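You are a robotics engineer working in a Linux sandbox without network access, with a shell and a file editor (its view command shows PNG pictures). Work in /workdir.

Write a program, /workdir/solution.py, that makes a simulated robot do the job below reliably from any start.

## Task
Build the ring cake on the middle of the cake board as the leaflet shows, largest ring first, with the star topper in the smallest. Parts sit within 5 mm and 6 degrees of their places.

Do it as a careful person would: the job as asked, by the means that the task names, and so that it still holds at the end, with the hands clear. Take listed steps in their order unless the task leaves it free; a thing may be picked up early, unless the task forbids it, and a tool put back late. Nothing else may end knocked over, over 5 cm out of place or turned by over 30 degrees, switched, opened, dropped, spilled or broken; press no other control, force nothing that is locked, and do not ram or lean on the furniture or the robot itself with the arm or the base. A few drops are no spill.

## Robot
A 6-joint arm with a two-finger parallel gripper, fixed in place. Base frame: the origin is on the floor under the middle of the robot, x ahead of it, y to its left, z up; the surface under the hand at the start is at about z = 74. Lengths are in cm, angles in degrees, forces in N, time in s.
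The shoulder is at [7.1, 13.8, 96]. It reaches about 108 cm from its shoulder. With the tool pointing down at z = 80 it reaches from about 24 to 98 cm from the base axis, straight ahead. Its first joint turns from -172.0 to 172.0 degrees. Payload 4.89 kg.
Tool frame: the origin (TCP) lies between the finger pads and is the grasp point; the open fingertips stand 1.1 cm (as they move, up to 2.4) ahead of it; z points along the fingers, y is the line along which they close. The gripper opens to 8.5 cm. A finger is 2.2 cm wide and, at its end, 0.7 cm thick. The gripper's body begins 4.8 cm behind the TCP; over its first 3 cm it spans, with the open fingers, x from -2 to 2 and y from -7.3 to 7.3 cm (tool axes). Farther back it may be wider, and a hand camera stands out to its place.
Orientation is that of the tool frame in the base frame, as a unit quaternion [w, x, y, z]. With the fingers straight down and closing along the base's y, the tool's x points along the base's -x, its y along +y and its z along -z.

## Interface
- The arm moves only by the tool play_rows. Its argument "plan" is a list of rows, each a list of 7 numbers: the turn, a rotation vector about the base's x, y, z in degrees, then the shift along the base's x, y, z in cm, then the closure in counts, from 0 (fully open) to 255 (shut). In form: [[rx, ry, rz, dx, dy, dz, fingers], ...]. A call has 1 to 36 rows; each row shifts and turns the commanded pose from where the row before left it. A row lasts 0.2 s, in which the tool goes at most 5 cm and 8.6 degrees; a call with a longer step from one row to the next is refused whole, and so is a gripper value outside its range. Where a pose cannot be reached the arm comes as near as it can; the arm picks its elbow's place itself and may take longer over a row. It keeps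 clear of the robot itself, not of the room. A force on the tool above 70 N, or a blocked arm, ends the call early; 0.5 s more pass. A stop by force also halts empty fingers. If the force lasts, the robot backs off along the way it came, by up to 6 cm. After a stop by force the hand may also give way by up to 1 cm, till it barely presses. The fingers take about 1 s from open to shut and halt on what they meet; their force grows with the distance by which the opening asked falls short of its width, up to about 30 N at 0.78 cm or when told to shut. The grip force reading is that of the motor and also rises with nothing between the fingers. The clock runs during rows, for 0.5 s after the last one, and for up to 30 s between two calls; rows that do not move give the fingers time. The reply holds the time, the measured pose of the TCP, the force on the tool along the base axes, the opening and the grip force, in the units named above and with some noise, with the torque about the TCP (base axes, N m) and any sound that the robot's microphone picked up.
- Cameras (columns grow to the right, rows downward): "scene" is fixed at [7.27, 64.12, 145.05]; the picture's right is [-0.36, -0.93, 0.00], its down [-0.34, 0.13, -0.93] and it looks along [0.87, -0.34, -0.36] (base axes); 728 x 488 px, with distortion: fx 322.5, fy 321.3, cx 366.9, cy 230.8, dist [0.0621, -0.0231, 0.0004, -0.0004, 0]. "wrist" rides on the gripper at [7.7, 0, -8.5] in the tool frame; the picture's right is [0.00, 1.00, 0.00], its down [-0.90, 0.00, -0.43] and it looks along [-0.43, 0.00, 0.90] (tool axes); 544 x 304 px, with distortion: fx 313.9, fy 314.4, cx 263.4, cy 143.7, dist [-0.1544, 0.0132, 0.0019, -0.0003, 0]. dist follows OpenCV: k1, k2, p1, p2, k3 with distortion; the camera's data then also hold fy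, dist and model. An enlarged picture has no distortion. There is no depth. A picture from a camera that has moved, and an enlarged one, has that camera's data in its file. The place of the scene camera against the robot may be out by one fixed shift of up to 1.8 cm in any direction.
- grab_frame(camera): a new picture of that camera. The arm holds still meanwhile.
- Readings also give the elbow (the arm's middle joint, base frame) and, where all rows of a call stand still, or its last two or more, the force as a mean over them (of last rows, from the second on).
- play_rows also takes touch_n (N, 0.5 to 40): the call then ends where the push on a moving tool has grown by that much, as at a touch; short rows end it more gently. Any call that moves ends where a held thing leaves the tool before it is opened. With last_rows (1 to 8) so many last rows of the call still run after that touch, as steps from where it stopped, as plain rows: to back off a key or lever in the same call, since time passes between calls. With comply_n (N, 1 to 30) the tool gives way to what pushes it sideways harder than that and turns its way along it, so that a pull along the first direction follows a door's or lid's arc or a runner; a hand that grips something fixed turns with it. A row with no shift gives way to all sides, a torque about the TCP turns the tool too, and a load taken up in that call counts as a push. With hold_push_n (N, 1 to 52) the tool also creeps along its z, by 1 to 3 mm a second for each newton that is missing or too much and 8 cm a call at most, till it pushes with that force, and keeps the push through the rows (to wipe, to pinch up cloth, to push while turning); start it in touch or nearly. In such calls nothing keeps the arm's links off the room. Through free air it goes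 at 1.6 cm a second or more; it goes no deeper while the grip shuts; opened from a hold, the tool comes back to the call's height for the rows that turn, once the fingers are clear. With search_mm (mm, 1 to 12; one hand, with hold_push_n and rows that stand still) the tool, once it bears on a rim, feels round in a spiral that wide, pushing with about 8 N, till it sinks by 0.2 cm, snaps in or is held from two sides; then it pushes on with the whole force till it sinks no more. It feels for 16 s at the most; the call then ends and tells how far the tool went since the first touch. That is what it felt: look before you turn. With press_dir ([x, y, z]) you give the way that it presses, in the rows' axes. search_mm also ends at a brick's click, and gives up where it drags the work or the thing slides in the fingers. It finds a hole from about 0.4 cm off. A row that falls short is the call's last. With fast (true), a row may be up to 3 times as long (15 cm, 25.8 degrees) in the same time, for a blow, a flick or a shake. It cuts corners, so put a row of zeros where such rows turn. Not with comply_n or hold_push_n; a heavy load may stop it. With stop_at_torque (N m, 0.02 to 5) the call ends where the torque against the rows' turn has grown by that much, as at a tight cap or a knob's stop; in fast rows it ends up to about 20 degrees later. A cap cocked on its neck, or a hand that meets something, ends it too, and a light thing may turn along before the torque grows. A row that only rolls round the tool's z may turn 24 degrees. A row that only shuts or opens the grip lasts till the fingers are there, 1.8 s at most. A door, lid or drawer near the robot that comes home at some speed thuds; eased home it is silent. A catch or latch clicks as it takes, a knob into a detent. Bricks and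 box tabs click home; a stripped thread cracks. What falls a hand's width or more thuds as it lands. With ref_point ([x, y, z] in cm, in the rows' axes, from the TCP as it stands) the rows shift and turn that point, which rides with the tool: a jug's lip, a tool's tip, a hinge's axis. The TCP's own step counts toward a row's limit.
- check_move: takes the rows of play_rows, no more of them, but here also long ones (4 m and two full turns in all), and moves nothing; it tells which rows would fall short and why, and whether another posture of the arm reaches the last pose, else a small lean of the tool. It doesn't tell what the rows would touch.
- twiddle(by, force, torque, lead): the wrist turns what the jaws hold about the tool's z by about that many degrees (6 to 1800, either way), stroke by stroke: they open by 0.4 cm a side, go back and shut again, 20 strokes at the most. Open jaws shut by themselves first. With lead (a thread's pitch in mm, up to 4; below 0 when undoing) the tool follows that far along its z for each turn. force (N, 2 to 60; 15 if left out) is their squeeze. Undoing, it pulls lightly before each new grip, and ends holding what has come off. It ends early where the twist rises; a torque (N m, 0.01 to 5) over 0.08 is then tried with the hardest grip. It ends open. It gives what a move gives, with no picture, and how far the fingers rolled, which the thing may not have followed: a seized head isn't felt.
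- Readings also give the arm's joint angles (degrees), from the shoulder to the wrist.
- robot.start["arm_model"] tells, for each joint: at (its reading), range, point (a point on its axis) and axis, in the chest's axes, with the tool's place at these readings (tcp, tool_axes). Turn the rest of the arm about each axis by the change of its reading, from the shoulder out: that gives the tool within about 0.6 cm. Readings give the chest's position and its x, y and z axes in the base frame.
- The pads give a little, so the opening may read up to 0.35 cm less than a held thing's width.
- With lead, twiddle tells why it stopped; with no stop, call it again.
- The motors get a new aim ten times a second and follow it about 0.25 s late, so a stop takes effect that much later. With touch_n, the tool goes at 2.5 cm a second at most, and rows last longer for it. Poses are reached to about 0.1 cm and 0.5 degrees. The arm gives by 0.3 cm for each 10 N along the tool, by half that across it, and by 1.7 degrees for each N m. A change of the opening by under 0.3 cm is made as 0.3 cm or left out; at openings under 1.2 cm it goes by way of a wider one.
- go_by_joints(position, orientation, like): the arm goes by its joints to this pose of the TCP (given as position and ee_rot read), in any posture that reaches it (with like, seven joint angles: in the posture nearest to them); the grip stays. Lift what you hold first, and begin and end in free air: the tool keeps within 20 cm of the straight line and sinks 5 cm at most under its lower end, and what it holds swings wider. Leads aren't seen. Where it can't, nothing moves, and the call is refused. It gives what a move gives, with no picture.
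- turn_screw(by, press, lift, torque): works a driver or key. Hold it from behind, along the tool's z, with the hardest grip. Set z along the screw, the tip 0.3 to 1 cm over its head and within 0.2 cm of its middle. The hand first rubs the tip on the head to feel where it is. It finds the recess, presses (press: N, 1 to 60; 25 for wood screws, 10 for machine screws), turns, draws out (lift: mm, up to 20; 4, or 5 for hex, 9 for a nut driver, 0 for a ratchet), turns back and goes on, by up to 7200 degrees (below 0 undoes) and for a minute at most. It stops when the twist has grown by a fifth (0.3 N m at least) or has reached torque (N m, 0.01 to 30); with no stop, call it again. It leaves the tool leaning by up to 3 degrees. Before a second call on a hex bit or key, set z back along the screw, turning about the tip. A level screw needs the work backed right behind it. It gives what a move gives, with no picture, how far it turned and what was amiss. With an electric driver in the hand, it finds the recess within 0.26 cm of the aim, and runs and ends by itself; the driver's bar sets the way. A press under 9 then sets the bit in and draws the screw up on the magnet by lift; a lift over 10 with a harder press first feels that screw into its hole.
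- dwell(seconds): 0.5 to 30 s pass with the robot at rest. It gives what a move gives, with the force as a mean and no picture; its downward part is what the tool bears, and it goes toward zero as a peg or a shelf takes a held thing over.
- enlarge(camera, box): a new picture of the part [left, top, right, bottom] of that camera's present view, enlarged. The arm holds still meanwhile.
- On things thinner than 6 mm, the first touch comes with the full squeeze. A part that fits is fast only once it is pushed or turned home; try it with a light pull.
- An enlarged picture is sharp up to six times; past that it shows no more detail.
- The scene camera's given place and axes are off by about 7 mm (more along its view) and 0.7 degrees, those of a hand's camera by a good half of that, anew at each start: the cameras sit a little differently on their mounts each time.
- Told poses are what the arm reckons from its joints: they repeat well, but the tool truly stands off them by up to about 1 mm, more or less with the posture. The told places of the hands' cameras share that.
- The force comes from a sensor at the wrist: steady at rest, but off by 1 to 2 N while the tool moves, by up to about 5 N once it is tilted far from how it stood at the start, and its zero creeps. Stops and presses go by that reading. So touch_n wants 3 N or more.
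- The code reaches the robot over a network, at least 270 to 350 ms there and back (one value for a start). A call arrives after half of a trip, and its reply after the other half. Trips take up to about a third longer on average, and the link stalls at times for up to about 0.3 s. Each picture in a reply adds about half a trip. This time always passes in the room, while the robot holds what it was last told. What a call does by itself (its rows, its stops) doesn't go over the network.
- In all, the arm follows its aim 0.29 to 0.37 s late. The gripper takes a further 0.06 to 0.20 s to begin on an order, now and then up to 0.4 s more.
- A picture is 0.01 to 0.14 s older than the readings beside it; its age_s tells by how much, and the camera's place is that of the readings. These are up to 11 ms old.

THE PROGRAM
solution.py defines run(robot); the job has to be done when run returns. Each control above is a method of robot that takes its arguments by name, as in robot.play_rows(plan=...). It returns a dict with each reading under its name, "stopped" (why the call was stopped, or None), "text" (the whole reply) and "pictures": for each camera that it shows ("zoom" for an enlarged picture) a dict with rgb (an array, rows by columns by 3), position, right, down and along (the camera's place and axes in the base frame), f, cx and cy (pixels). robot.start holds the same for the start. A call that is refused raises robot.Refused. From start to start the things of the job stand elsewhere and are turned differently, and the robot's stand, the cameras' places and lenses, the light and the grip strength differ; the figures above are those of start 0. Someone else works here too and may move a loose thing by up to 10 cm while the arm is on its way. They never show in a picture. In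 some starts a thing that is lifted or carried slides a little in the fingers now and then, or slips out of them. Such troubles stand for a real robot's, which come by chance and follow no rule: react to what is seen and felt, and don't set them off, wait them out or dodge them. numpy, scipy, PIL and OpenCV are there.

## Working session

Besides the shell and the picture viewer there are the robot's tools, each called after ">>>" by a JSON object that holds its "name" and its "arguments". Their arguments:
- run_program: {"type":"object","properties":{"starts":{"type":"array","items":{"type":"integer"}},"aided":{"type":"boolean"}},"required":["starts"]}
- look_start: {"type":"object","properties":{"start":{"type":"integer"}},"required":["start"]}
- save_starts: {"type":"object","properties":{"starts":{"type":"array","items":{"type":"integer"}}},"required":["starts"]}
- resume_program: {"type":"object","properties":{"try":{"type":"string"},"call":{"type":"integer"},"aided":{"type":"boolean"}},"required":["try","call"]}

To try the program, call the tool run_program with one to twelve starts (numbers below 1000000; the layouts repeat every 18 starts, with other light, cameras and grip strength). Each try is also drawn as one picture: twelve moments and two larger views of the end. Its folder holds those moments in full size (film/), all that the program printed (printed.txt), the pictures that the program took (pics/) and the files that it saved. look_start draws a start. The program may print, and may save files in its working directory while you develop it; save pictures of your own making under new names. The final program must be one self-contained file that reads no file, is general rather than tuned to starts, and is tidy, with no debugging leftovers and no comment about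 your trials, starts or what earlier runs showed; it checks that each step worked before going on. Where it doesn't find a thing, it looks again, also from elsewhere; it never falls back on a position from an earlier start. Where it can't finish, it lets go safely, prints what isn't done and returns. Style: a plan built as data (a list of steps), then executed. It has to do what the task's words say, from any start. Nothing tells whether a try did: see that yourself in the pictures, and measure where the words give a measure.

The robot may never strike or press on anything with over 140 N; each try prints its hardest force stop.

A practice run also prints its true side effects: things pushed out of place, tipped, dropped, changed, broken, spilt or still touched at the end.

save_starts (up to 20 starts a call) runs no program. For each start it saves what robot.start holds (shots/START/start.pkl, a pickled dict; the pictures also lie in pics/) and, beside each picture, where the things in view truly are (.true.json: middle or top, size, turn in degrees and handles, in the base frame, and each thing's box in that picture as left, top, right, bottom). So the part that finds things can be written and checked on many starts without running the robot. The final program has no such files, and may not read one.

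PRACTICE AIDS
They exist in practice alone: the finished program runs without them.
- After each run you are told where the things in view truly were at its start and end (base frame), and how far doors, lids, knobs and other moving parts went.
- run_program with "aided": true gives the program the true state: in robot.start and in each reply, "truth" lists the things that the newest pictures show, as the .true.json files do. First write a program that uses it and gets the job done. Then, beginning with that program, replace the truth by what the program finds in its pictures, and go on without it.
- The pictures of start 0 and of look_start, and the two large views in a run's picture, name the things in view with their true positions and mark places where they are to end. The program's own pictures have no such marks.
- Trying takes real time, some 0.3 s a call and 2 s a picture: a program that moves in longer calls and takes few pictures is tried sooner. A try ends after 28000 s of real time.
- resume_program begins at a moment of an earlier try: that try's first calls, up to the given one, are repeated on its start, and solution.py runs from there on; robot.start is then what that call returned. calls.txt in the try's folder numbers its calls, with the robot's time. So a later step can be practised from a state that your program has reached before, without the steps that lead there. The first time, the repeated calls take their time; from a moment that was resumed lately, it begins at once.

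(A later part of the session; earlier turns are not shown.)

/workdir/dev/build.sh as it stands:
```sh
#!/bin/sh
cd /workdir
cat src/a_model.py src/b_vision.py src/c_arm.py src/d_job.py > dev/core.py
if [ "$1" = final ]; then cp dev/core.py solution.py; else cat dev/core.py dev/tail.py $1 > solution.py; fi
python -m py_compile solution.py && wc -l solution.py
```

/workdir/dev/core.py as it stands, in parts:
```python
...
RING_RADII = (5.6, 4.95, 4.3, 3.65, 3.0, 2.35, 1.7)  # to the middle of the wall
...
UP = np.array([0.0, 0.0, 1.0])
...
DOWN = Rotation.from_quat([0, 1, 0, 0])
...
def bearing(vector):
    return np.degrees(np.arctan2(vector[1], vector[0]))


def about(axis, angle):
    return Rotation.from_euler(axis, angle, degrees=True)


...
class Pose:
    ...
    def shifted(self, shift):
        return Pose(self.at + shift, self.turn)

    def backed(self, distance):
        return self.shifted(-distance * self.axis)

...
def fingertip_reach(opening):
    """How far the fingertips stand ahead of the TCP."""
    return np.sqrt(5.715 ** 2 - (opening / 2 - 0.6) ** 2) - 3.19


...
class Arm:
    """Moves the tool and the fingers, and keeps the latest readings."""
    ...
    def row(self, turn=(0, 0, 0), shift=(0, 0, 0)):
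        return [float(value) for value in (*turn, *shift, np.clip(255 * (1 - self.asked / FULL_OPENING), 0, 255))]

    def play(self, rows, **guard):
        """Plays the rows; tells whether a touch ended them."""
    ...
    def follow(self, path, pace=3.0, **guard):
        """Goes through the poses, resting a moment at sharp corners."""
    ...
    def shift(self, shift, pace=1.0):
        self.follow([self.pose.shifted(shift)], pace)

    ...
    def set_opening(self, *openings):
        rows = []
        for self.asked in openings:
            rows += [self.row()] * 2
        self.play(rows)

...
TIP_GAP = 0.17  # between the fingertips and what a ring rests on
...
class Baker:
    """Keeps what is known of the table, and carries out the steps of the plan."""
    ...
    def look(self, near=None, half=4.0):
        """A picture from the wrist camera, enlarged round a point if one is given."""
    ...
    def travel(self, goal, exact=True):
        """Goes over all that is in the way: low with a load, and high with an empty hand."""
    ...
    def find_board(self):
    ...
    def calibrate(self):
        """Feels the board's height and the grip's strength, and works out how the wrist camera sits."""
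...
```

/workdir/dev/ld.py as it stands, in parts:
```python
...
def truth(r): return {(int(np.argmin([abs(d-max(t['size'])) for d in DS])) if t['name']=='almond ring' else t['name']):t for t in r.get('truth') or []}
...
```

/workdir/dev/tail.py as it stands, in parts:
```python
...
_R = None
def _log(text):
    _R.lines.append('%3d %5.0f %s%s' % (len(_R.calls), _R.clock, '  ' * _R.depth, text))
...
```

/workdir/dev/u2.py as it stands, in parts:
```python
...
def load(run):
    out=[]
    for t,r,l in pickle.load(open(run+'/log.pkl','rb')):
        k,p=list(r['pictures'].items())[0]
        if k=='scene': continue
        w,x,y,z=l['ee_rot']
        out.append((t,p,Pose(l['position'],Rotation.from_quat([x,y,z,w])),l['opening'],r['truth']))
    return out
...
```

```bash
cd /workdir/dev; for s in 1 19 10 0; do echo == $s; grep -v "truth\|mishap" ../runs/013_start$s/log.txt | tail -n +7 | sed 's/stopped in row \([0-9]*\): the held thing left.*one/left@\1/; s/[(),]//g; s/None \[\]//' | awk '/!!/{printf "%s ", $4 $5; next}{print}' | cut -c1-260; done
```

```text
== 1
 36    82 size 6 A [5.4 5.41 0.1 5.33 5.31 0.1 5.26 5.31 0.1 5.19 5.25 1.0 5.14 5.09 6.1] carry [5.09 6.2 5.09 6.2]
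left@4[] left@4[] left@4[] left@4[] left@4[] left@4[]  61   132 size 6 A [5.4 5.38 0.1 5.33 5.38 0.1 5.26 5.25 0.0 5.19 5.18 1.0 5.14 5.15 2.2 5.09 5.15 2.6 5.04 4.96 0.0 4.97 5.06 0.5 4.9 4.93 0.5 4.83 4.86 2.1 4.78 4.77 1.4 4.73 4.8 1.2 4.68 4.74 1.0 4.63 4.
 86   179 size 6 A [5.4 5.38 0.0 5.33 5.38 0.1 5.26 5.25 0.0 5.19 5.15 0.0 5.12 5.15 0.0 5.05 5.06 0.1 4.98 4.96 0.1 4.91 4.96 0.1 4.84 4.8 0.0 4.77 4.8 0.0 4.7 4.74 0.1 4.63 4.64 1.4 4.58 4.61 1.5 4.53 4.54 2.2 4.48 4.51 3.0 4.43 4.48 5.9] carry [4.48 6.6 4.4
left@1[] 111   222 size 6 A [5.4 5.44 0.2 5.33 5.31 0.0 5.26 5.25 0.1 5.19 5.15 0.0 5.12 5.15 0.0 5.05 5.06 0.0 4.98 4.93 0.0 4.91 4.93 0.1 4.84 4.83 0.0 4.77 4.77 0.2 4.7 4.64 0.0 4.63 4.64 0.1 4.56 4.61 1.0 4.51 4.54 2.5 4.46 4.51 2.9 4.41 4.29 35.0] carry [
left@4[] 132   267 size 5 W [2.3 2.24 0.0 2.23 2.27 0.1 2.16 2.21 0.6 2.09 2.18 2.6 2.04 3.01 0.1 1.97 2.18 0.8 1.92 2.05 4.6 1.87 1.98 8.2] carry [1.98 8.6 1.98 7.8]
left@4[] left@4[] 148   298 size 5 W [2.3 2.24 0.0 2.23 2.24 0.0 2.16 2.18 0.1 2.09 2.08 1.5 2.04 2.11 1.3 1.99 2.08 2.9 1.94 2.05 6.6] carry [1.98 4.0 1.98 4.2]
176   352 size 6 B [5.4 5.41 0.0 5.33 5.28 0.0 5.26 5.28 0.1 5.19 5.18 0.1 5.12 5.12 0.0 5.05 4.99 0.1 4.98 4.99 0.0 4.91 4.93 0.0 4.84 4.8 0.0 4.77 4.8 0.0 4.7 4.74 0.0 4.63 4.61 0.0 4.56 4.61 0.0 4.49 4.51 1.1 4.18 4.35 6.9] carry [4.35 7.3 4.35 7.4]
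200   399 size 6 B [5.4 5.41 0.1 5.33 5.31 0.0 5.26 5.25 0.0 5.19 5.25 0.2 5.12 5.12 0.1 5.05 5.06 0.0 4.98 5.06 0.1 4.91 4.93 0.0 4.84 4.8 0.0 4.77 4.74 0.0 4.7 4.74 0.0 4.63 4.64 0.0 4.56 4.54 0.0 4.49 4.51 2.0 4.18 4.32 8.1] carry [4.32 8.2 4.32 7.8]
224   445 size 6 B [5.4 5.41 0.0 5.33 5.28 0.1 5.26 5.31 0.1 5.19 5.18 0.1 5.12 5.12 0.1 5.05 4.99 0.1 4.98 4.99 0.0 4.91 4.86 0.1 4.84 4.8 0.0 4.77 4.8 0.1 4.7 4.67 0.0 4.63 4.61 0.1 4.56 4.61 0.0 4.49 4.54 1.5 4.18 4.35 8.3] carry [4.35 8.6 4.35 8.6]
left@4[] 250   495 size 5 A [6.7 6.72 0.1 6.63 6.59 0.1 6.56 6.59 0.1 6.49 6.53 0.0 6.42 6.4 0.0 6.35 6.34 0.2 6.28 6.27 0.2 6.21 6.24 1.1 6.16 6.21 1.7 6.11 6.14 2.2 6.06 6.11 2.9 6.01 6.11 3.0 5.96 6.02 5.6] carry [6.02 4.7 6.02 5.2]
271   534 size 5 A [6.7 6.66 0.1 6.63 6.66 0.1 6.56 6.56 0.1 6.49 6.43 0.1 6.42 6.43 0.1 6.35 6.37 0.0 6.28 6.24 0.0 6.21 6.24 0.1 6.14 6.14 1.8 6.09 6.11 1.6 6.04 6.08 2.3 5.99 6.05 3.2] carry [6.05 2.8 6.05 2.6]
left@4[] 294   578 size 5 A [6.7 6.72 0.0 6.63 6.59 0.1 6.56 6.53 0.1 6.49 6.53 0.1 6.42 6.4 0.1 6.35 6.34 0.1 6.28 6.34 0.1 6.21 6.21 0.0 6.14 6.14 1.0 6.09 6.08 1.4 6.04 6.11 1.4 5.99 6.11 1.4 5.94 6.02 2.7 5.89 5.92 5.3] carry [5.92 5.5 5.92 5.4]
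left@2[] 315   617 size 5 B [6.7 6.69 0.0 6.63 6.59 0.0 6.56 6.59 0.1 6.49 6.46 0.2 6.42 6.4 0.1 6.35 6.37 0.0 6.28 6.27 0.0 6.21 6.14 0.1 6.14 6.08 0.1 6.07 6.08 0.0 6.0 6.05 1.3 5.69 6.27 1.5] carry [5.76 3.4 5.76 3.4]
left@2[] 338   661 size 5 B [6.7 6.66 0.0 6.63 6.66 0.1 6.56 6.56 0.0 6.49 6.43 0.1 6.42 6.43 0.0 6.35 6.34 0.0 6.28 6.34 0.1 6.21 6.21 0.1 6.14 6.11 0.0 6.07 6.11 0.2 6.0 6.02 0.1 5.93 5.92 0.0 5.86 5.89 1.4 5.55 5.95 1.3] carry [5.63 3.6 5.63 3.8]
== 19
left@4[] left@1[]  37    82 size 6 A [5.4 5.41 0.0 5.33 5.28 0.1 5.26 5.28 0.0 5.19 5.25 1.4 5.14 5.31 0.1 5.07 4.8 20.9] carry [5.15 1.5 5.12 1.6]
left@4[] left@4[] left@4[] left@4[] left@4[] left@4[] left@7[]  59   128 size 6 A [5.4 5.44 0.0 5.33 5.36 0.0 5.26 5.25 0.1 5.19 5.15 0.2 5.12 5.15 0.1 5.05 5.12 1.8 5.0 5.2 0.1 4.93 5.15 0.0 4.86 5.09 0.1 4.79 4.88 2.9 4.74 4.99 1.2 4.69 5.12 1.3 4.64 4.72 5.
left@4[] left@4[]  81   170 size 6 A [5.4 5.44 0.1 5.33 5.36 0.1 5.26 5.25 0.0 5.19 5.15 0.1 5.12 5.15 0.1 5.05 5.04 0.1 4.98 4.96 0.0 4.91 4.93 0.7 4.86 4.93 0.0 4.79 4.83 1.4 4.74 4.8 1.5 4.69 5.09 1.6 4.64 4.77 3.2] carry [4.77 3.3 4.72 2.7]
104   215 size 6 A [5.4 5.44 0.1 5.33 5.31 0.1 5.26 5.25 0.0 5.19 5.25 0.1 5.12 5.12 0.0 5.05 5.04 0.1 4.98 4.96 0.1 4.91 4.96 0.2 4.84 4.88 0.7 4.79 4.83 1.0 4.74 4.8 1.9 4.69 4.77 2.7 4.64 4.72 3.0 4.59 4.67 4.7] carry [4.67 5.4 4.67 5.3]
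left@1[] 122   247 size 5 W [2.3 2.27 0.0 2.23 2.21 0.4 2.16 2.21 1.9 2.11 2.16 2.9 2.06 2.03 27.5] carry [2.16 3.2 2.16 3.5]
left@4[] 137   277 size 5 W [2.3 2.37 0.0 2.23 2.24 0.1 2.16 2.21 1.1 2.11 2.21 2.7 2.06 2.16 3.0 2.01 2.11 6.5] carry [2.11 6.8 2.11 6.7]
160   321 size 6 B [5.4 5.41 0.0 5.33 5.28 0.0 5.26 5.28 0.1 5.19 5.2 0.1 5.12 5.12 0.1 5.05 4.99 0.0 4.98 4.99 0.1 4.91 4.93 0.1 4.84 4.83 1.5 4.53 4.67 5.9] carry [4.67 5.9 4.67 5.7]
179   359 size 6 B [5.4 5.36 0.0 5.33 5.36 0.0 5.26 5.28 0.1 5.19 5.15 0.1 5.12 5.09 0.1 5.05 5.09 0.0 4.98 4.99 0.0 4.91 4.88 0.0 4.84 4.88 2.1 4.53 4.67 6.4] carry [4.67 7.7 4.67 6.6]
199   398 size 6 B [5.4 5.44 0.0 5.33 5.36 0.0 5.26 5.25 0.0 5.19 5.15 0.1 5.12 5.09 0.0 5.05 5.09 0.1 4.98 4.96 0.1 4.91 4.88 0.0 4.84 4.88 0.2 4.77 4.83 1.4 4.46 4.67 8.0] carry [4.64 7.5 4.64 7.6]
left@7[] 218   435 size 5 A [6.7 6.72 0.0 6.63 6.64 0.7 6.58 6.59 1.4 6.53 6.56 1.3 6.48 6.53 2.1 6.43 6.43 3.7] carry [6.43 4.0 6.43 4.3]
233   463 size 5 A [6.7 6.72 0.1 6.63 6.64 0.1 6.56 6.59 2.0 6.51 6.56 1.8 6.46 6.53 2.8 6.41 6.43 4.8] carry [6.43 4.4 6.43 4.1]
left@4[] 249   494 size 5 A [6.7 6.72 0.1 6.63 6.64 0.4 6.56 6.59 1.3 6.51 6.56 1.5 6.46 6.53 2.1 6.41 6.59 0.1 6.34 6.4 4.3] carry [6.4 3.6 6.4 3.9]
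left@2[] 263   521 size 5 B [6.7 6.69 0.1 6.63 6.59 0.1 6.56 6.59 0.0 6.49 6.53 1.3 6.18 6.4 6.2] carry [6.32 4.2 6.32 4.0]
279   552 size 5 B [6.7 6.69 0.0 6.63 6.59 0.1 6.56 6.59 0.0 6.49 6.48 0.2 6.42 6.43 1.0 6.37 6.48 1.3 6.06 6.21 6.8] carry [6.21 6.4 6.21 6.3]
== 10
 39    85 size 6 A [5.4 5.41 0.1 5.33 5.33 0.1 5.26 5.2 0.1 5.19 5.2 0.1 5.12 5.15 1.6 5.07 5.12 2.1 5.02 5.07 2.8 4.97 5.07 3.3] carry [5.07 2.9 5.07 3.3]
left@1[]  55   110 size 6 A [5.4 5.36 0.1 5.33 5.36 0.0 5.26 5.25 0.1 5.19 5.2 0.7 5.14 5.2 0.4 5.07 5.12 1.2 5.02 4.76 28.4] carry [5.04 0.1 5.04 0.1]
 74   145 size 6 A [5.4 5.36 0.0 5.33 5.36 0.0 5.26 5.25 0.0 5.19 5.15 0.0 5.12 5.15 0.0 5.05 5.04 0.1 4.98 5.04 1.6 4.93 4.97 2.5 4.88 4.97 3.0 4.83 4.89 7.1] carry [4.89 6.2 4.89 6.7]
 92   177 size 6 A [5.4 5.36 0.0 5.33 5.36 0.0 5.26 5.25 0.1 5.19 5.15 0.0 5.12 5.15 0.1 5.05 5.07 0.7 5.0 5.04 2.7 4.95 4.99 2.5 4.9 4.97 3.1] carry [4.97 2.9 4.97 3.0]
112   214 size 5 W [2.3 2.24 0.1 2.23 2.24 0.0 2.16 2.16 0.1 2.09 2.13 2.4 2.04 2.13 3.5 1.99 2.13 3.8 1.94 2.08 8.7] carry [2.08 7.7 2.03 8.5]
left@4[] 128   244 size 5 W [2.3 2.31 0.0 2.23 2.24 0.0 2.16 2.16 0.4 2.09 2.13 2.9 2.04 2.13 3.1 1.99 2.13 2.8 1.94 2.08 5.9] carry [2.08 5.0 2.08 4.9]
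149   282 size 6 B [5.4 5.43 0.1 5.33 5.36 0.2 5.26 5.25 0.2 5.19 5.25 0.1 5.12 5.12 0.0 5.05 5.07 0.5 4.98 5.04 1.9 4.67 4.84 10.6] carry [4.84 10.6 4.84 11.0]
166   313 size 6 B [5.4 5.41 0.0 5.33 5.28 0.0 5.26 5.28 0.2 5.19 5.2 0.1 5.12 5.07 0.0 5.05 5.07 0.1 4.98 5.04 2.0 4.67 4.84 8.7] carry [4.84 9.3 4.84 9.2]
183   344 size 6 B [5.4 5.41 0.1 5.33 5.33 0.0 5.26 5.33 0.0 5.19 5.2 0.0 5.12 5.07 0.0 5.05 5.07 0.0 4.98 5.07 2.5 4.67 4.84 10.3] carry [4.84 10.4 4.84 10.5]
203   380 size 5 A [6.7 6.68 0.1 6.63 6.6 0.1 6.56 6.6 0.0 6.49 6.53 1.7 6.44 6.47 1.9 6.39 6.45 2.9 6.34 6.45 3.1] carry [6.45 2.8 6.45 2.5]
219   408 size 5 A [6.7 6.71 0.1 6.63 6.63 0.1 6.56 6.55 0.6 6.49 6.53 1.5 6.44 6.45 2.1 6.39 6.45 2.4 6.34 6.4 3.5] carry [6.4 3.4 6.4 3.6]
left@4[] 235   438 size 5 A [6.7 6.71 0.1 6.63 6.6 0.0 6.56 6.6 0.0 6.49 6.55 0.7 6.44 6.53 1.3 6.39 6.45 2.1 6.34 6.4 3.2] carry [6.4 2.8 6.4 2.3]
250   466 size 5 B [6.7 6.68 0.0 6.63 6.6 0.0 6.56 6.6 0.1 6.49 6.47 0.3 6.42 6.45 1.5 6.11 6.29 6.6] carry [6.29 6.7 6.29 6.8]
left@5[] 265   492 size 5 B [6.7 6.71 0.0 6.63 6.63 0.1 6.56 6.53 0.1 6.49 6.53 0.1 6.42 6.47 1.6 6.11 6.16 20.1] carry [6.11 0.0 6.11 0.0]
== 0
left@4[] left@4[]  43    98 size 6 A [5.4 5.41 0.1 5.33 5.31 0.0 5.26 5.2 0.0 5.19 5.2 0.1 5.12 5.2 1.1 5.07 5.15 2.3 5.02 5.12 2.0 4.97 5.12 2.3 4.92 5.12 0.1 4.85 4.93 2.0 4.8 4.93 2.3 4.75 4.88 4.1] carry [4.88 3.7 4.88 3.9]
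 64   138 size 6 A [5.4 5.36 0.1 5.33 5.36 0.0 5.26 5.25 0.1 5.19 5.25 0.0 5.12 5.15 0.0 5.05 5.04 0.0 4.98 4.99 1.1 4.93 4.96 1.8 4.88 4.93 1.9 4.83 4.93 2.3 4.78 4.93 3.0 4.73 4.83 4.3] carry [4.83 4.4 4.83 4.8]
left@4[]  83   174 size 6 A [5.4 5.44 0.1 5.33 5.31 0.0 5.26 5.25 0.0 5.19 5.12 0.0 5.12 5.12 0.0 5.05 5.04 0.0 4.98 4.99 1.5 4.93 4.99 2.4 4.88 4.96 2.1 4.83 4.96 4.5] carry [4.88 2.5 4.88 3.2]
left@4[] 103   213 size 6 A [5.4 5.41 0.0 5.33 5.28 0.0 5.26 5.28 0.0 5.19 5.2 0.1 5.12 5.09 0.0 5.05 5.09 0.1 4.98 4.99 0.1 4.91 4.96 1.9 4.86 4.93 1.9 4.81 4.93 2.1 4.76 4.61 22.8] carry [4.56 20.9 4.56 20.6]
left@9[] 122   252 size 5 W [2.3 2.27 0.2 2.23 2.21 0.2 2.16 2.21 0.0 2.09 2.16 1.5 2.04 2.11 2.0 1.99 2.08 5.3] carry [2.08 4.5 1.89 0.0]
139   285 size 5 W [2.3 2.32 0.3 2.23 2.21 0.5 2.16 2.16 1.2 2.11 2.16 2.3 2.06 2.11 2.6 2.01 2.11 2.7 1.96 2.11 4.6 1.91 2.08 5.1] carry [2.08 4.9 2.08 5.1]
left@6[] 162   329 size 6 B [5.4 5.36 0.1 5.33 5.36 0.1 5.26 5.28 0.0 5.19 5.15 0.1 5.12 5.15 0.2 5.05 5.09 0.1 4.98 4.96 0.0 4.91 4.88 0.1 4.84 4.88 1.2 4.53 4.72 6.0] carry [4.72 5.7 4.48 0.1]
173   352 size 6 B [5.4 5.52 2.9 5.09 5.25 3.8] carry [5.12 0.1 5.12 0.1]
191   385 size 6 B [5.4 5.41 0.1 5.33 5.31 0.1 5.26 5.31 0.0 5.19 5.2 0.0 5.12 5.12 0.0 5.05 5.04 1.0 5.0 4.99 0.7 4.95 4.99 1.8 4.64 4.88 6.8] carry [4.88 6.9 4.88 7.2]
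212   426 size 5 A [6.7 6.72 0.1 6.63 6.64 0.0 6.56 6.56 0.8 6.51 6.53 1.3 6.46 6.53 2.0 6.41 6.53 2.3 6.36 6.48 2.6 6.31 6.43 4.2] carry [6.43 3.9 6.43 4.2]
228   456 size 5 A [6.7 6.72 0.1 6.63 6.59 0.1 6.56 6.56 1.1 6.51 6.53 0.9 6.46 6.53 1.7 6.41 6.48 1.7 6.36 6.48 3.4] carry [6.48 2.2 6.48 2.6]
left@4[] 245   490 size 5 A [6.7 6.69 0.0 6.63 6.69 0.0 6.56 6.59 0.2 6.49 6.48 0.7 6.44 6.48 2.0 6.39 6.48 2.2 6.34 6.43 2.3 6.29 6.43 3.1] carry [6.4 2.9 6.4 3.3]
258   514 size 5 B [6.7 6.72 0.1 6.63 6.59 0.0 6.56 6.56 1.1 6.25 6.37 4.5] carry [6.37 5.2 6.37 5.0]
273   542 size 5 B [6.7 6.72 0.0 6.63 6.64 0.0 6.56 6.56 0.6 6.49 6.53 0.9 6.44 6.48 1.9 6.13 6.32 6.1] carry [6.32 6.1 6.32 6.5]
```

```bash
cd /workdir/dev; cat > calls.py <<'E'
import sys,pickle
s,c=pickle.load(open(f'/workdir/runs/{sys.argv[1]}/calls.pkl','rb'))
last=0
for i,(n,k,r) in enumerate(c,1):
    if any(int(a.split('-')[0])<=i<=int(a.split('-')[1]) for a in sys.argv[2:]) and 'plan' in k:
        p=k['plan']; ops=[round(8.53*(1-x[6]/255),2) for x in p]
        print(i,'dt %.2f'%(r['clock']-last),len(p),sorted(set(ops),key=ops.index),'dz %.1f'%sum(x[5] for x in p),'->',r['opening'],r['grasp_force'],r['ft_force'],(r['stopped'] or '')[:18])
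    last=r.get('clock',last)
E
python calls.py 013_start19 27-56; echo; python calls.py 013_start1 27-58; python - <<'E'
import pickle
s,c=pickle.load(open('/workdir/runs/013_start19/calls.pkl','rb'))
print(c[32][2]['text']); print(c[31][2]['text'])
E
```

```text
27 dt 2.20 6 [6.8] dz -2.9 -> 6.8 0.2 [0.1, 0.1, 0.3] 
28 dt 2.10 4 [5.76, 5.4] dz 0.0 -> 5.41 0.0 [-0.6, 0.6, 0.5] 
29 dt 1.80 4 [5.69, 5.33] dz 0.0 -> 5.28 0.1 [-0.4, 0.0, -0.1] 
30 dt 1.80 4 [5.62, 5.26] dz 0.0 -> 5.28 0.0 [-0.6, 0.1, -0.1] 
31 dt 2.20 4 [5.55, 5.19] dz 0.0 -> 5.25 1.4 [-0.6, -0.1, 0.2] 
32 dt 2.40 4 [5.5, 5.14] dz 0.0 -> 5.31 0.1 [-0.2, -0.2, 0.3] stopped in row 4: 
33 dt 1.90 4 [5.43, 5.07] dz 0.0 -> 4.8 20.9 [-0.7, 0.4, 2.8] 
34 dt 1.00 7 [5.07] dz 4.0 -> 5.15 1.5 [-0.3, 0.0, -0.1] stopped in row 1: 
35 dt 3.20 11 [5.07] dz 0.0 -> 5.12 1.6 [0.1, 0.3, -0.2] 
37 dt 1.90 2 [5.07] dz -0.4 -> 5.12 1.4 [-0.2, 0.1, -0.1] 
38 dt 1.80 2 [6.8] dz 0.0 -> 6.85 0.2 [-0.4, 0.3, 0.2] 
39 dt 1.90 4 [6.8] dz 3.0 -> 6.85 0.0 [-0.2, -0.1, -0.4] 
41 dt 1.80 1 [6.8] dz 0.1 -> 6.85 0.0 [0.5, 0.1, -0.2] 
42 dt 2.40 7 [6.8] dz -3.0 -> 6.85 0.1 [0.0, 0.1, 0.3] 
43 dt 2.20 4 [5.76, 5.4] dz 0.0 -> 5.44 0.0 [-0.3, 0.0, 0.0] 
44 dt 2.00 4 [5.69, 5.33] dz 0.0 -> 5.36 0.0 [0.3, -0.2, 0.1] 
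45 dt 1.80 4 [5.62, 5.26] dz 0.0 -> 5.25 0.1 [0.2, 0.0, 0.1] 
46 dt 2.50 4 [5.55, 5.19] dz 0.0 -> 5.15 0.2 [0.0, -0.1, 0.0] 
47 dt 1.80 4 [5.48, 5.12] dz 0.0 -> 5.15 0.1 [-0.1, 0.3, -0.1] 
48 dt 1.90 4 [5.41, 5.05] dz 0.0 -> 5.12 1.8 [0.1, -0.2, 0.2] 
49 dt 2.40 4 [5.36, 5.0] dz 0.0 -> 5.2 0.1 [0.0, -0.5, -0.1] stopped in row 4: 
50 dt 2.60 4 [5.29, 4.93] dz 0.0 -> 5.15 0.0 [-0.1, 0.1, 0.1] stopped in row 4: 
51 dt 2.60 4 [5.22, 4.86] dz 0.0 -> 5.09 0.1 [-0.1, -0.1, -0.1] stopped in row 4: 
52 dt 2.60 4 [5.15, 4.79] dz 0.0 -> 4.88 2.9 [0.6, -0.1, 0.6] stopped in row 4: 
53 dt 2.60 4 [5.1, 4.74] dz 0.0 -> 4.99 1.2 [0.5, -0.2, 0.5] stopped in row 4: 
54 dt 2.50 4 [5.05, 4.69] dz 0.0 -> 5.12 1.3 [0.6, -0.1, 0.5] stopped in row 4: 
55 dt 1.80 4 [5.0, 4.64] dz 0.0 -> 4.72 5.1 [0.5, 0.1, 0.6] 
56 dt 2.40 7 [4.64] dz 4.0 -> 4.72 4.9 [0.2, -0.2, -0.7] 

27 dt 2.30 7 [6.8] dz -3.0 -> 6.78 0.0 [0.2, 0.2, 0.8] 
28 dt 2.00 4 [5.76, 5.4] dz 0.0 -> 5.41 0.1 [0.2, 0.4, 0.9] 
29 dt 1.90 4 [5.69, 5.33] dz 0.0 -> 5.31 0.1 [0.0, 0.2, 1.0] 
30 dt 1.80 4 [5.62, 5.26] dz 0.0 -> 5.31 0.1 [0.1, 0.1, 0.9] 
31 dt 2.00 4 [5.55, 5.19] dz 0.0 -> 5.25 1.0 [0.2, 0.2, 0.8] 
32 dt 2.00 4 [5.5, 5.14] dz 0.0 -> 5.09 6.1 [0.4, 0.1, 1.4] 
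33 dt 2.50 7 [5.14] dz 4.0 -> 5.09 6.2 [0.4, -0.1, -0.3] 
34 dt 3.30 11 [5.14] dz 0.0 -> 5.09 6.2 [-0.2, 0.3, -0.1] 
36 dt 3.70 11 [5.14] dz -4.0 -> 5.09 5.6 [0.2, 0.0, 2.5] 
37 dt 1.80 2 [6.8] dz 0.0 -> 6.75 0.1 [-0.2, 0.0, 0.9] 
38 dt 2.00 4 [6.8] dz 3.0 -> 6.75 0.0 [0.1, -0.2, -0.2] 
40 dt 2.00 1 [6.8] dz 0.1 -> 6.75 0.1 [-0.7, 0.3, -0.2] 
41 dt 2.50 7 [6.8] dz -3.0 -> 6.75 0.0 [0.0, 0.1, 0.8] 
42 dt 1.90 4 [5.76, 5.4] dz 0.0 -> 5.38 0.1 [0.0, 0.1, 0.5] 
43 dt 1.80 4 [5.69, 5.33] dz 0.0 -> 5.38 0.1 [0.0, 0.1, 0.6] 
44 dt 1.80 4 [5.62, 5.26] dz 0.0 -> 5.25 0.0 [-0.1, -0.2, 0.7] 
45 dt 1.90 4 [5.55, 5.19] dz 0.0 -> 5.18 1.0 [-0.1, -0.1, 0.8] 
46 dt 1.80 4 [5.5, 5.14] dz 0.0 -> 5.15 2.2 [0.0, 0.0, 0.9] 
47 dt 1.70 4 [5.45, 5.09] dz 0.0 -> 5.15 2.6 [-0.1, 0.1, 0.8] 
48 dt 2.50 4 [5.4, 5.04] dz 0.0 -> 4.96 0.0 [-0.1, -0.1, 0.6] stopped in row 4: 
49 dt 1.80 4 [5.33, 4.97] dz 0.0 -> 5.06 0.5 [-0.1, -0.1, 0.9] 
50 dt 2.30 4 [5.26, 4.9] dz 0.0 -> 4.93 0.5 [-0.2, -0.1, 0.9] stopped in row 4: 
51 dt 1.80 4 [5.19, 4.83] dz 0.0 -> 4.86 2.1 [-0.1, -0.1, 1.1] 
52 dt 2.40 4 [5.14, 4.78] dz 0.0 -> 4.77 1.4 [-0.1, -0.1, 0.3] stopped in row 4: 
53 dt 1.80 4 [5.09, 4.73] dz 0.0 -> 4.8 1.2 [-0.3, -0.3, 0.8] 
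54 dt 2.40 4 [5.04, 4.68] dz 0.0 -> 4.74 1.0 [-0.3, -0.2, 0.6] stopped in row 4: 
55 dt 1.90 4 [4.99, 4.63] dz 0.0 -> 4.67 2.5 [-0.2, -0.1, 1.1] 
56 dt 2.50 4 [4.94, 4.58] dz 0.0 -> 4.64 2.1 [-0.2, -0.2, 0.8] stopped in row 4: 
57 dt 2.30 4 [4.89, 4.53] dz 0.0 -> 4.99 1.6 [-0.4, -0.2, 0.8] stopped in row 4: 
58 dt 2.40 7 [4.53] dz 4.0 -> 4.54 2.3 [0.1, -0.1, 0.0] 
clock: 76.0
position: [70.98, -7.63, 76.33]
ee_rot: [-0.003, 0.058, 0.998, 0.001]
ft_force: [-0.7, 0.4, 2.8]
mean force: [-0.1, -0.01, 0.7]
wrist_torque: [-0.1, -0.01, 0.0]
opening: 4.8
grasp_force: 20.9
joint angles: [-18.5, 39.4, 0.0, 96.6, 135.7, 90.0, -11.9]
elbow: [31.79, -7.91, 128.8]
joints allow a turn about the tool's z of: [180.0, -160.0]
chest position: [-0.01, -0.04, 95.99]
chest axes: [[1.0, 0.0, 0.0001], [0.0, 1.0, 0.0], [-0.0001, 0.0, 1.0]]
clock: 74.1
position: [70.95, -7.62, 76.24]
ee_rot: [-0.003, 0.058, 0.998, 0.0]
ft_force: [-0.2, -0.2, 0.3]
mean force: [-0.42, 0.07, 0.59]
wrist_torque: [0.01, -0.01, 0.0]
opening: 5.31
grasp_force: 0.1
joint angles: [-18.5, 39.5, 0.0, 96.6, 135.8, 90.1, -11.8]
elbow: [31.89, -7.93, 128.81]
joints allow a turn about the tool's z of: [180.0, -160.0]
chest position: [-0.0, -0.04, 95.99]
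chest axes: [[1.0, 0.0, 0.0], [0.0, 1.0, 0.0], [0.0, 0.0, 1.0]]
stopped in row 4: the held thing left the tool; the commanded pose is now the measured one
```

```bash
cd /workdir; cat > dev/exp3.py <<'E'

def _run(robot):
    arm = Arm(robot)
    def T(r): return {(int(np.argmin([abs(d - max(t['size'])) for d in _DS])) if t['name'] == 'almond ring' else t['name']): t for t in r.get('truth') or []}
    tr = T(robot.start)
    b = Baker(robot); b.arm = arm
    arm.set_opening(0.0); k = 1.2 * arm.squeeze; print('k', round(k))
    def do(f, *a):
        try: f(*a); s = ''
        except Mishap as e: s = '!'
        return '%s%.2f/%.1f' % (s, arm.opening, arm.squeeze)
    def order(*openings):
        rows = []
        for arm.asked in openings: rows.append(arm.row())
        arm.play(rows)
    for size, w in ((6, 5.25), (5, 6.62)):
        c = np.array(tr[size]['centre']); c[2] = 74.75
        arm.set_opening(w + 1.5)
        g = Pose(c, about('z', bearing(c - arm.shoulder))) * Pose((0, 0, 0.22 - 0.75), DOWN).backed(fingertip_reach(w))
        b.travel(g.backed(3)); arm.follow([g], 0.5)
        for n in range(10):
            rec = [do(order, w + 0.5, w + 0.1), do(order, w - 0.045 * w - 8 / k), do(arm.shift, 1.0 * UP, 0.3), do(arm.follow, [g], 0.3)]
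            order(w + 1.0)
            _log('size %d %s' % (size, ' '.join(rec)))
        arm.shift(8 * UP)
E
dev/build.sh dev/exp3.py
```

```text
1170 solution.py
```

>>> {"name": "run_program", "arguments": {"starts": [1,10,19], "aided": true}}

```text
start 1: the program ran to its end; ended at 199 s after 109 calls; force stops 0; side effects: rc ring5 broken; rc ring6 broken; picture: runs/014_start1/film.png
truly, at the start (base frame, cm): cake board middle [90.0, -18.0, 74.6], turned -90.0 degrees; almond ring middle [99.0, 0.6, 74.7], turned 176.0 degrees; almond ring middle [94.8, -37.5, 74.7], turned 29.0 degrees; almond ring middle [77.0, -33.7, 74.7], turned 94.0 degrees; almond ring middle [82.4, -1.5, 74.7], turned 96.0 degrees; almond ring middle [75.1, -20.0, 74.7], turned 96.0 degrees; almond ring middle [87.3, 12.8, 74.7], turned 6.0 degrees; almond ring middle [70.9, -7.6, 74.7], turned -166.0 degrees; star topper middle [76.0, -47.5, 78.0], turned -157.0 degrees
truly, at the end (base frame, cm): cake board middle [90.0, -18.0, 74.6], turned -90.0 degrees; almond ring middle [99.0, 0.6, 74.7], turned 176.0 degrees; almond ring middle [94.8, -37.5, 74.7], turned 29.0 degrees; almond ring middle [77.0, -33.7, 74.7], turned 94.0 degrees; almond ring middle [82.4, -1.5, 74.7], turned 96.0 degrees; almond ring middle [75.1, -20.0, 74.7], turned 96.0 degrees; almond ring middle [87.3, 12.9, 74.7], turned 6.0 degrees; almond ring middle [71.1, -7.6, 74.7], turned -172.0 degrees; star topper middle [76.0, -47.5, 78.0], turned -157.0 degrees; red tape gun middle [85.4, 25.0, 76.9], turned 0.0 degrees; brown carton right wall middle [83.0, 44.0, 74.4], turned to 2.0 degrees (shut 90.0, open 0.0); brown carton right bottom flap middle [74.8, 44.0, 74.4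], turned to -0.0 degrees (shut 90.0, open 0.0); brown carton back wall middle [83.0, 47.5, 75.1], turned to 178.0 degrees (shut 90.0, open 0.0); brown carton back top flap middle [91.6, 47.5, 75.1], turned to 0.0 degrees (shut 90.0, open 0.0); brown carton back bottom flap middle [74.4, 47.5, 75.1], turned to 0.0 degrees (shut 90.0, open 0.0)
truly, parts that move: brown carton right wall turns from 90 (shut) to 0 (open) degrees: 2 at the start, 2 to 2 on the way, 2 at the end; brown carton right bottom flap turns from 90 (shut) to 0 (open) degrees: -0 at the start, -0 to -0 on the way, -0 at the end; brown carton back wall turns from 90 (shut) to 0 (open) degrees: 178 at the start, 178 to 178 on the way, 178 at the end; brown carton back top flap turns from 90 (shut) to 0 (open) degrees: 0 at the start, 0 to 0 on the way, 0 at the end; brown carton back bottom flap turns from 90 (shut) to 0 (open) degrees: 0 at the start, 0 to 0 on the way, 0 at the end
k 39
takes 0 [] 199s

start 10: the program ran to its end; ended at 184 s after 109 calls; force stops 0; side effects: none; picture: runs/014_start10/film.png
truly, at the start (base frame, cm): cake board middle [40.3, -65.7, 74.6], turned -135.0 degrees; almond ring middle [61.0, -53.4, 74.7], turned -39.0 degrees; almond ring middle [29.6, -81.5, 74.7], turned -21.0 degrees; almond ring middle [18.0, -67.1, 74.7], turned 29.0 degrees; almond ring middle [40.2, -42.5, 74.7], turned 50.0 degrees; almond ring middle [26.2, -55.9, 74.7], turned 79.0 degrees; almond ring middle [51.7, -36.0, 74.7], turned -76.0 degrees; almond ring middle [34.6, -50.8, 74.7], turned 133.0 degrees; star topper middle [15.4, -89.0, 78.0], turned 49.0 degrees; topper rest middle [17.2, -81.1, 74.8], turned -45.0 degrees
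truly, at the end (base frame, cm): cake board middle [40.3, -65.7, 74.6], turned -135.0 degrees; almond ring middle [61.0, -53.4, 74.7], turned -39.0 degrees; almond ring middle [29.6, -81.5, 74.7], turned -21.0 degrees; almond ring middle [18.0, -67.1, 74.7], turned 29.0 degrees; almond ring middle [40.2, -42.5, 74.7], turned 50.0 degrees; almond ring middle [26.2, -55.9, 74.7], turned 79.0 degrees; almond ring middle [51.7, -36.0, 74.7], turned -79.0 degrees; almond ring middle [34.6, -50.7, 74.7], turned 134.0 degrees; star topper middle [15.4, -89.0, 78.0], turned 49.0 degrees; red tape gun middle [67.5, -32.0, 76.9], turned -45.0 degrees; brown carton right bottom flap middle [73.4, -11.1, 74.4], turned to -0.0 degrees (shut 90.0, open 0.0); brown carton right wall middle [79.2, -17.0, 74.4], turned to 2.0 degrees (shut 90.0, open 0.0); brown carton right top flap middle [85.0, -22.8, 74.4], turned to -0.0 degrees (shut 90.0, open 0.0); brown carton back bottom flap middle [75.6, -8.4, 75.1], turned to 0.0 degrees (shut 90.0, open 0.0); brown carton back wall middle [81.7, -14.5, 75.1], turned to 178.0 degrees (shut 90.0, open 0.0); brown carton back top flap middle [87.8, -20.6, 75.1], turned to 0.0 degrees (shut 90.0, open 0.0)
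truly, parts that move: brown carton right bottom flap turns from 90 (shut) to 0 (open) degrees: -0 at the start, -0 to -0 on the way, -0 at the end; brown carton right wall turns from 90 (shut) to 0 (open) degrees: 2 at the start, 2 to 2 on the way, 2 at the end; brown carton back bottom flap turns from 90 (shut) to 0 (open) degrees: 0 at the start, 0 to 0 on the way, 0 at the end; brown carton back wall turns from 90 (shut) to 0 (open) degrees: 178 at the start, 178 to 178 on the way, 178 at the end; brown carton back top flap turns from 90 (shut) to 0 (open) degrees: 0 at the start, 0 to 0 on the way, 0 at the end; brown carton right top flap turns from 90 (shut) to 0 (open) degrees: -0 at the start, -0 to -0 on the way, -0 at the end
k 38
takes 0 [] 193s

start 19: the program ran to its end; ended at 206 s after 109 calls; force stops 0; side effects: none; picture: runs/014_start19/film.png
truly, at the start (base frame, cm): cake board middle [90.0, -18.0, 74.6], turned -90.0 degrees; almond ring middle [99.0, 0.6, 74.7], turned 176.0 degrees; almond ring middle [94.8, -37.5, 74.7], turned 29.0 degrees; almond ring middle [77.0, -33.7, 74.7], turned 94.0 degrees; almond ring middle [82.4, -1.5, 74.7], turned 96.0 degrees; almond ring middle [75.1, -20.0, 74.7], turned 96.0 degrees; almond ring middle [87.3, 12.8, 74.7], turned 6.0 degrees; almond ring middle [70.9, -7.6, 74.7], turned -166.0 degrees; star topper middle [76.0, -47.5, 78.0], turned -157.0 degrees
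truly, at the end (base frame, cm): cake board middle [90.0, -18.0, 74.6], turned -90.0 degrees; almond ring middle [99.0, 0.6, 74.7], turned 176.0 degrees; almond ring middle [94.8, -37.5, 74.7], turned 29.0 degrees; almond ring middle [77.0, -33.7, 74.7], turned 94.0 degrees; almond ring middle [82.4, -1.5, 74.7], turned 96.0 degrees; almond ring middle [75.1, -20.0, 74.7], turned 96.0 degrees; almond ring middle [87.3, 12.8, 74.7], turned 5.0 degrees; almond ring middle [70.9, -7.5, 74.7], turned -170.0 degrees; star topper middle [76.0, -47.5, 78.0], turned -157.0 degrees; red tape gun middle [85.4, 25.0, 76.9], turned 0.0 degrees; brown carton right wall middle [83.0, 44.0, 74.4], turned to 2.0 degrees (shut 90.0, open 0.0); brown carton right bottom flap middle [74.8, 44.0, 74.4], turned to -0.0 degrees (shut 90.0, open 0.0); brown carton back wall middle [83.0, 47.5, 75.1], turned to 178.0 degrees (shut 90.0, open 0.0); brown carton back top flap middle [91.6, 47.5, 75.1], turned to 0.0 degrees (shut 90.0, open 0.0); brown carton back bottom flap middle [74.4, 47.5, 75.1], turned to 0.0 degrees (shut 90.0, open 0.0)
truly, parts that move: brown carton right bottom flap turns from 90 (shut) to 0 (open) degrees: -0 at the start, -0 to -0 on the way, -0 at the end; brown carton back wall turns from 90 (shut) to 0 (open) degrees: 178 at the start, 178 to 178 on the way, 178 at the end; brown carton back bottom flap turns from 90 (shut) to 0 (open) degrees: 0 at the start, 0 to 0 on the way, 0 at the end; brown carton right wall turns from 90 (shut) to 0 (open) degrees: 2 at the start, 2 to 2 on the way, 2 at the end; brown carton back top flap turns from 90 (shut) to 0 (open) degrees: 0 at the start, 0 to 0 on the way, 0 at the end
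k 29
takes 0 [] 216s
```

```bash
cd /workdir; for s in 1 10 19; do grep "size" runs/014_start$s/log.txt | cut -c16- > /tmp/s$s; done; paste /tmp/s1 /tmp/s10 /tmp/s19
```

```text
6 5.41/0.1 4.99/12.7 4.99/12.4 4.99/13.1	6 5.36/0.1 4.97/8.2 4.97/8.5 4.97/8.3	6 5.41/0.0 4.99/10.5 4.99/10.1 4.99/10.3
6 5.31/0.0 4.99/10.8 4.99/10.5 4.99/9.7	6 5.33/0.0 4.97/10.1 4.97/9.5 4.97/10.0	6 5.36/0.1 4.99/11.3 4.99/11.5 4.99/11.8
6 5.38/0.1 4.96/10.9 4.96/10.6 4.96/10.7	6 5.33/0.1 4.97/9.8 4.97/9.3 4.97/9.4	6 5.31/0.0 4.99/10.0 4.99/9.7 4.99/10.1
6 5.31/0.0 4.96/10.9 4.96/10.9 4.96/10.4	6 5.33/0.1 4.97/8.8 4.97/8.1 4.97/9.0	6 5.36/0.1 4.99/9.8 4.99/10.1 4.99/9.4
6 5.31/0.1 5.41/0.0 4.93/5.1 4.93/4.6	6 5.33/0.0 4.97/9.1 4.97/8.5 4.97/9.9	6 5.36/0.1 4.99/10.3 4.96/10.0 4.96/10.0
6 5.31/0.0 4.64/33.5 !4.80/0.0 4.83/0.1	6 5.33/0.0 4.97/7.6 4.97/7.5 4.97/8.4	6 5.31/0.1 4.96/10.6 4.96/10.6 4.96/11.0
6 5.38/0.0 4.83/0.0 4.83/0.2 4.83/0.1	6 5.36/0.0 4.97/8.6 4.97/8.5 4.97/9.1	6 5.31/0.0 4.96/10.3 4.96/10.3 4.96/10.3
6 5.38/0.0 4.83/0.0 4.83/0.0 4.83/0.1	6 5.33/0.1 4.97/9.2 4.97/9.0 4.97/8.5	6 5.36/0.0 4.99/8.3 4.99/8.5 4.99/8.3
6 5.31/0.1 4.83/0.1 4.83/0.3 4.83/0.9	6 5.33/0.1 4.97/9.4 4.97/9.1 4.97/9.3	6 5.31/0.1 4.93/10.5 4.96/7.5 4.96/9.3
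6 5.31/0.1 4.83/0.1 4.83/0.2 4.83/0.3	6 5.33/0.1 4.91/12.8 4.97/8.6 4.97/8.6	6 5.31/0.1 4.96/8.4 4.96/8.3 4.96/7.7
5 6.75/0.1 6.37/10.6 6.37/10.5 6.37/10.1	5 6.71/0.1 6.32/9.8 6.32/9.4 6.32/9.1	5 6.72/0.1 6.32/10.8 6.32/10.3 6.32/10.1
5 6.69/0.0 !6.34/8.0 6.34/8.6 6.34/8.7	5 6.76/0.1 6.32/8.5 6.32/8.1 6.32/8.4	5 6.75/0.0 6.32/10.7 6.32/10.8 6.32/10.8
5 6.75/0.1 !6.59/1.1 6.14/2.3 6.14/2.0	5 6.68/0.0 6.32/8.0 6.32/8.2 6.32/8.5	5 6.72/0.1 6.27/11.4 6.27/11.1 6.27/11.0
5 6.75/0.1 !6.14/2.6 6.14/2.1 6.14/1.7	5 6.68/0.1 6.32/8.4 6.32/7.7 6.32/7.8	5 6.72/0.0 6.32/10.9 6.27/10.1 6.27/10.5
5 6.72/0.0 6.05/4.9 6.05/4.8 6.05/5.4	5 6.68/0.1 6.32/8.1 6.32/7.6 6.32/8.1	5 6.72/0.0 6.27/10.8 6.27/10.3 6.27/11.4
5 6.72/0.0 6.14/2.1 6.14/2.0 6.14/2.1	5 6.68/0.0 6.32/7.7 6.32/7.3 6.32/7.8	5 6.72/0.0 6.32/10.5 6.32/11.3 6.32/10.1
5 6.75/0.0 !6.14/2.2 6.14/2.0 6.14/1.6	5 6.76/0.1 6.32/7.8 6.32/7.5 6.32/8.1	5 6.72/0.1 6.27/11.8 6.27/11.3 6.27/11.0
5 6.75/0.0 !6.14/1.9 6.14/2.2 6.14/1.9	5 6.76/0.1 6.32/8.1 6.32/7.9 6.32/7.8	5 6.72/0.1 6.27/11.1 6.27/10.3 6.27/10.8
5 6.75/0.2 !6.14/3.4 6.14/1.8 6.14/2.5	5 6.76/0.0 6.29/9.3 6.29/9.1 6.29/8.8	5 6.72/0.1 6.27/11.0 6.27/10.5 6.27/10.4
5 6.72/0.2 6.05/4.8 6.05/5.1 6.05/4.8	5 6.71/0.1 6.29/9.0 6.29/9.7 6.29/9.4	5 6.72/0.1 6.32/10.6 6.27/10.1 6.27/10.5
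```

```bash
cd /workdir; cat > dev/exp4.py <<'E'

def _run(robot):
    arm = Arm(robot)
    def T(r): return {(int(np.argmin([abs(d - max(t['size'])) for d in _DS])) if t['name'] == 'almond ring' else t['name']): t for t in r.get('truth') or []}
    tr = T(robot.start)
    b = Baker(robot); b.arm = arm
    b.find_board(); b.calibrate(); k = b.stiffness; print('k', round(k))
    def do(f, *a):
        try: f(*a); s = ''
        except Mishap as e: s = '!'
        return '%s%.2f/%.1f' % (s, arm.opening, arm.squeeze)
    def order(*openings):
        rows = []
        for arm.asked in openings: rows.append(arm.row())
        arm.play(rows)
    def where(size):
        b.look(); c = np.array(_R.truth[size]['centre']); c[2] = b.table + 0.75
        return c
    for size in (6, 5, 4, 3, 2, 1, 0):
        w = (1.85, 1.85, 1.88, 1.88, 1.9, 2.1, 5.25)[size]; side = (*RING_RADII[:5], 2.15, 0)[size]; F = (9, 8, 7, 6, 5, 4, 0)[size]
        c = np.array(tr[size]['centre']); c[2] = b.table + 0.75
        op = w + (1.0 if size == 5 else 1.3); yaw = bearing(c - arm.shoulder)
        def G(c): return Pose(c, about('z', yaw)) * Pose((0, side, TIP_GAP - 0.75), DOWN).backed(fingertip_reach(w))
        arm.set_opening(op); b.travel(G(c).backed(3)); g = G(where(size)); arm.follow([g.backed(3)]); arm.follow([g], 0.5)
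        for n in range(8 if size > 4 else 5):
            rec = []
            if size == 6:
                aim = w + 0.05
                for _ in range(12):
                    order(aim + 0.36); rec.append(do(order, aim))
                    if arm.squeeze > 1.1: break
                    aim -= 0.02 if arm.squeeze > 0.4 else 0.04
                rec = ['%.2f' % aim] + rec[-3:]
                p = g.shifted(4 * UP)
                rec += [do(arm.follow, [p], 0.6), do(arm.follow, [Pose(p.at + (-3, 3, 3), about('z', 30) * p.turn), p], 2.0)]
            else:
                aim = w - F / k
                rec += [do(arm.set_opening, aim + 0.72, aim + 0.36, aim), do(arm.shift, 1.0 * UP, 0.3)]
            rec.append(do(arm.follow, [g], 0.3))
            do(order, op)
            _log('size %d %s' % (size, ' '.join(rec)))
        arm.shift(3 * UP); b.look(); arm.shift(6 * UP)
E
dev/build.sh dev/exp4.py
```

```text
1187 solution.py
```

>>> {"name": "run_program", "arguments": {"starts": [1,10], "aided": true}}

```text
start 1: the program ran to its end; ended at 595 s after 300 calls; force stops 0; side effects: none; picture: runs/015_start1/film.png
truly, at the start (base frame, cm): cake board middle [90.0, -18.0, 74.6], turned -90.0 degrees; almond ring middle [99.0, 0.6, 74.7], turned 176.0 degrees; almond ring middle [94.8, -37.5, 74.7], turned 29.0 degrees; almond ring middle [77.0, -33.7, 74.7], turned 94.0 degrees; almond ring middle [82.4, -1.5, 74.7], turned 96.0 degrees; almond ring middle [75.1, -20.0, 74.7], turned 96.0 degrees; almond ring middle [87.3, 12.8, 74.7], turned 6.0 degrees; almond ring middle [70.9, -7.6, 74.7], turned -166.0 degrees; star topper middle [76.0, -47.5, 78.0], turned -157.0 degrees
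truly, at the end (base frame, cm): cake board middle [90.0, -18.0, 74.6], turned -90.0 degrees; almond ring middle [99.0, 0.6, 74.7], turned 176.0 degrees; almond ring middle [94.8, -37.5, 74.7], turned 29.0 degrees; almond ring middle [77.0, -33.7, 74.7], turned 94.0 degrees; almond ring middle [82.3, -1.5, 74.7], turned 96.0 degrees; almond ring middle [75.1, -20.0, 74.7], turned 95.0 degrees; almond ring middle [87.3, 12.8, 74.7], turned 3.0 degrees; almond ring middle [71.0, -7.6, 74.7], turned -170.0 degrees; star topper middle [76.0, -47.5, 78.0], turned -157.0 degrees; red tape gun middle [85.4, 25.0, 76.9], turned 0.0 degrees; leaflet middle [118.8, -23.7, 87.3], turned -92.0 degrees; brown carton back top flap middle [91.6, 47.5, 75.1], turned to 0.0 degrees (shut 90.0, open 0.0); brown carton back wall middle [83.0, 47.5, 75.1], turned to 178.0 degrees (shut 90.0, open 0.0)
truly, parts that move: brown carton right wall turns from 90 (shut) to 0 (open) degrees: 2 at the start, 2 to 2 on the way, 2 at the end; brown carton back wall turns from 90 (shut) to 0 (open) degrees: 178 at the start, 178 to 178 on the way, 178 at the end; brown carton back top flap turns from 90 (shut) to 0 (open) degrees: 0 at the start, 0 to 0 on the way, 0 at the end
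k 42
takes 0 [] 635s

start 10: the program ran to its end; ended at 52 s after 22 calls; force stops 0; side effects: none; picture: runs/015_start10/film.png
truly, at the start (base frame, cm): cake board middle [40.3, -65.7, 74.6], turned -135.0 degrees; almond ring middle [61.0, -53.4, 74.7], turned -39.0 degrees; almond ring middle [29.6, -81.5, 74.7], turned -21.0 degrees; almond ring middle [18.0, -67.1, 74.7], turned 29.0 degrees; almond ring middle [40.2, -42.5, 74.7], turned 50.0 degrees; almond ring middle [26.2, -55.9, 74.7], turned 79.0 degrees; almond ring middle [51.7, -36.0, 74.7], turned -76.0 degrees; almond ring middle [34.6, -50.8, 74.7], turned 133.0 degrees; star topper middle [15.4, -89.0, 78.0], turned 49.0 degrees; topper rest middle [17.2, -81.1, 74.8], turned -45.0 degrees
truly, at the end (base frame, cm): cake board middle [44.4, -71.4, 74.6], turned -135.0 degrees; almond ring middle [61.0, -53.4, 74.7], turned -39.0 degrees; almond ring middle [29.6, -81.5, 74.7], turned -21.0 degrees; almond ring middle [18.0, -67.1, 74.7], turned 29.0 degrees; almond ring middle [40.2, -42.5, 74.7], turned 50.0 degrees; almond ring middle [26.2, -55.9, 74.7], turned 79.0 degrees; almond ring middle [51.7, -36.0, 74.7], turned -76.0 degrees; almond ring middle [34.6, -50.8, 74.7], turned 133.0 degrees; star topper middle [15.4, -89.0, 78.0], turned 49.0 degrees; red tape gun middle [67.5, -32.0, 76.9], turned -45.0 degrees
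Traceback (most recent call last):
  File "solution.py", line 1140, in run
    try: _run(_R)
         ~~~~^^^^
  File "solution.py", line 1152, in _run
    b.find_board(); b.calibrate(); k = b.stiffness; print('k', round(k))
                    ~~~~~~~~~~~^^
  File "solution.py", line 1120, in g
    try: r = f(*a, **k)
             ~^^^^^^^^^
  File "solution.py", line 918, in calibrate
    raise Mishap("the board was not seen to stay in place")
<run_path>.Mishap: the board was not seen to stay in place

takes 0 ['calibrate@22:the board was not seen to stay in place'] 46s
```

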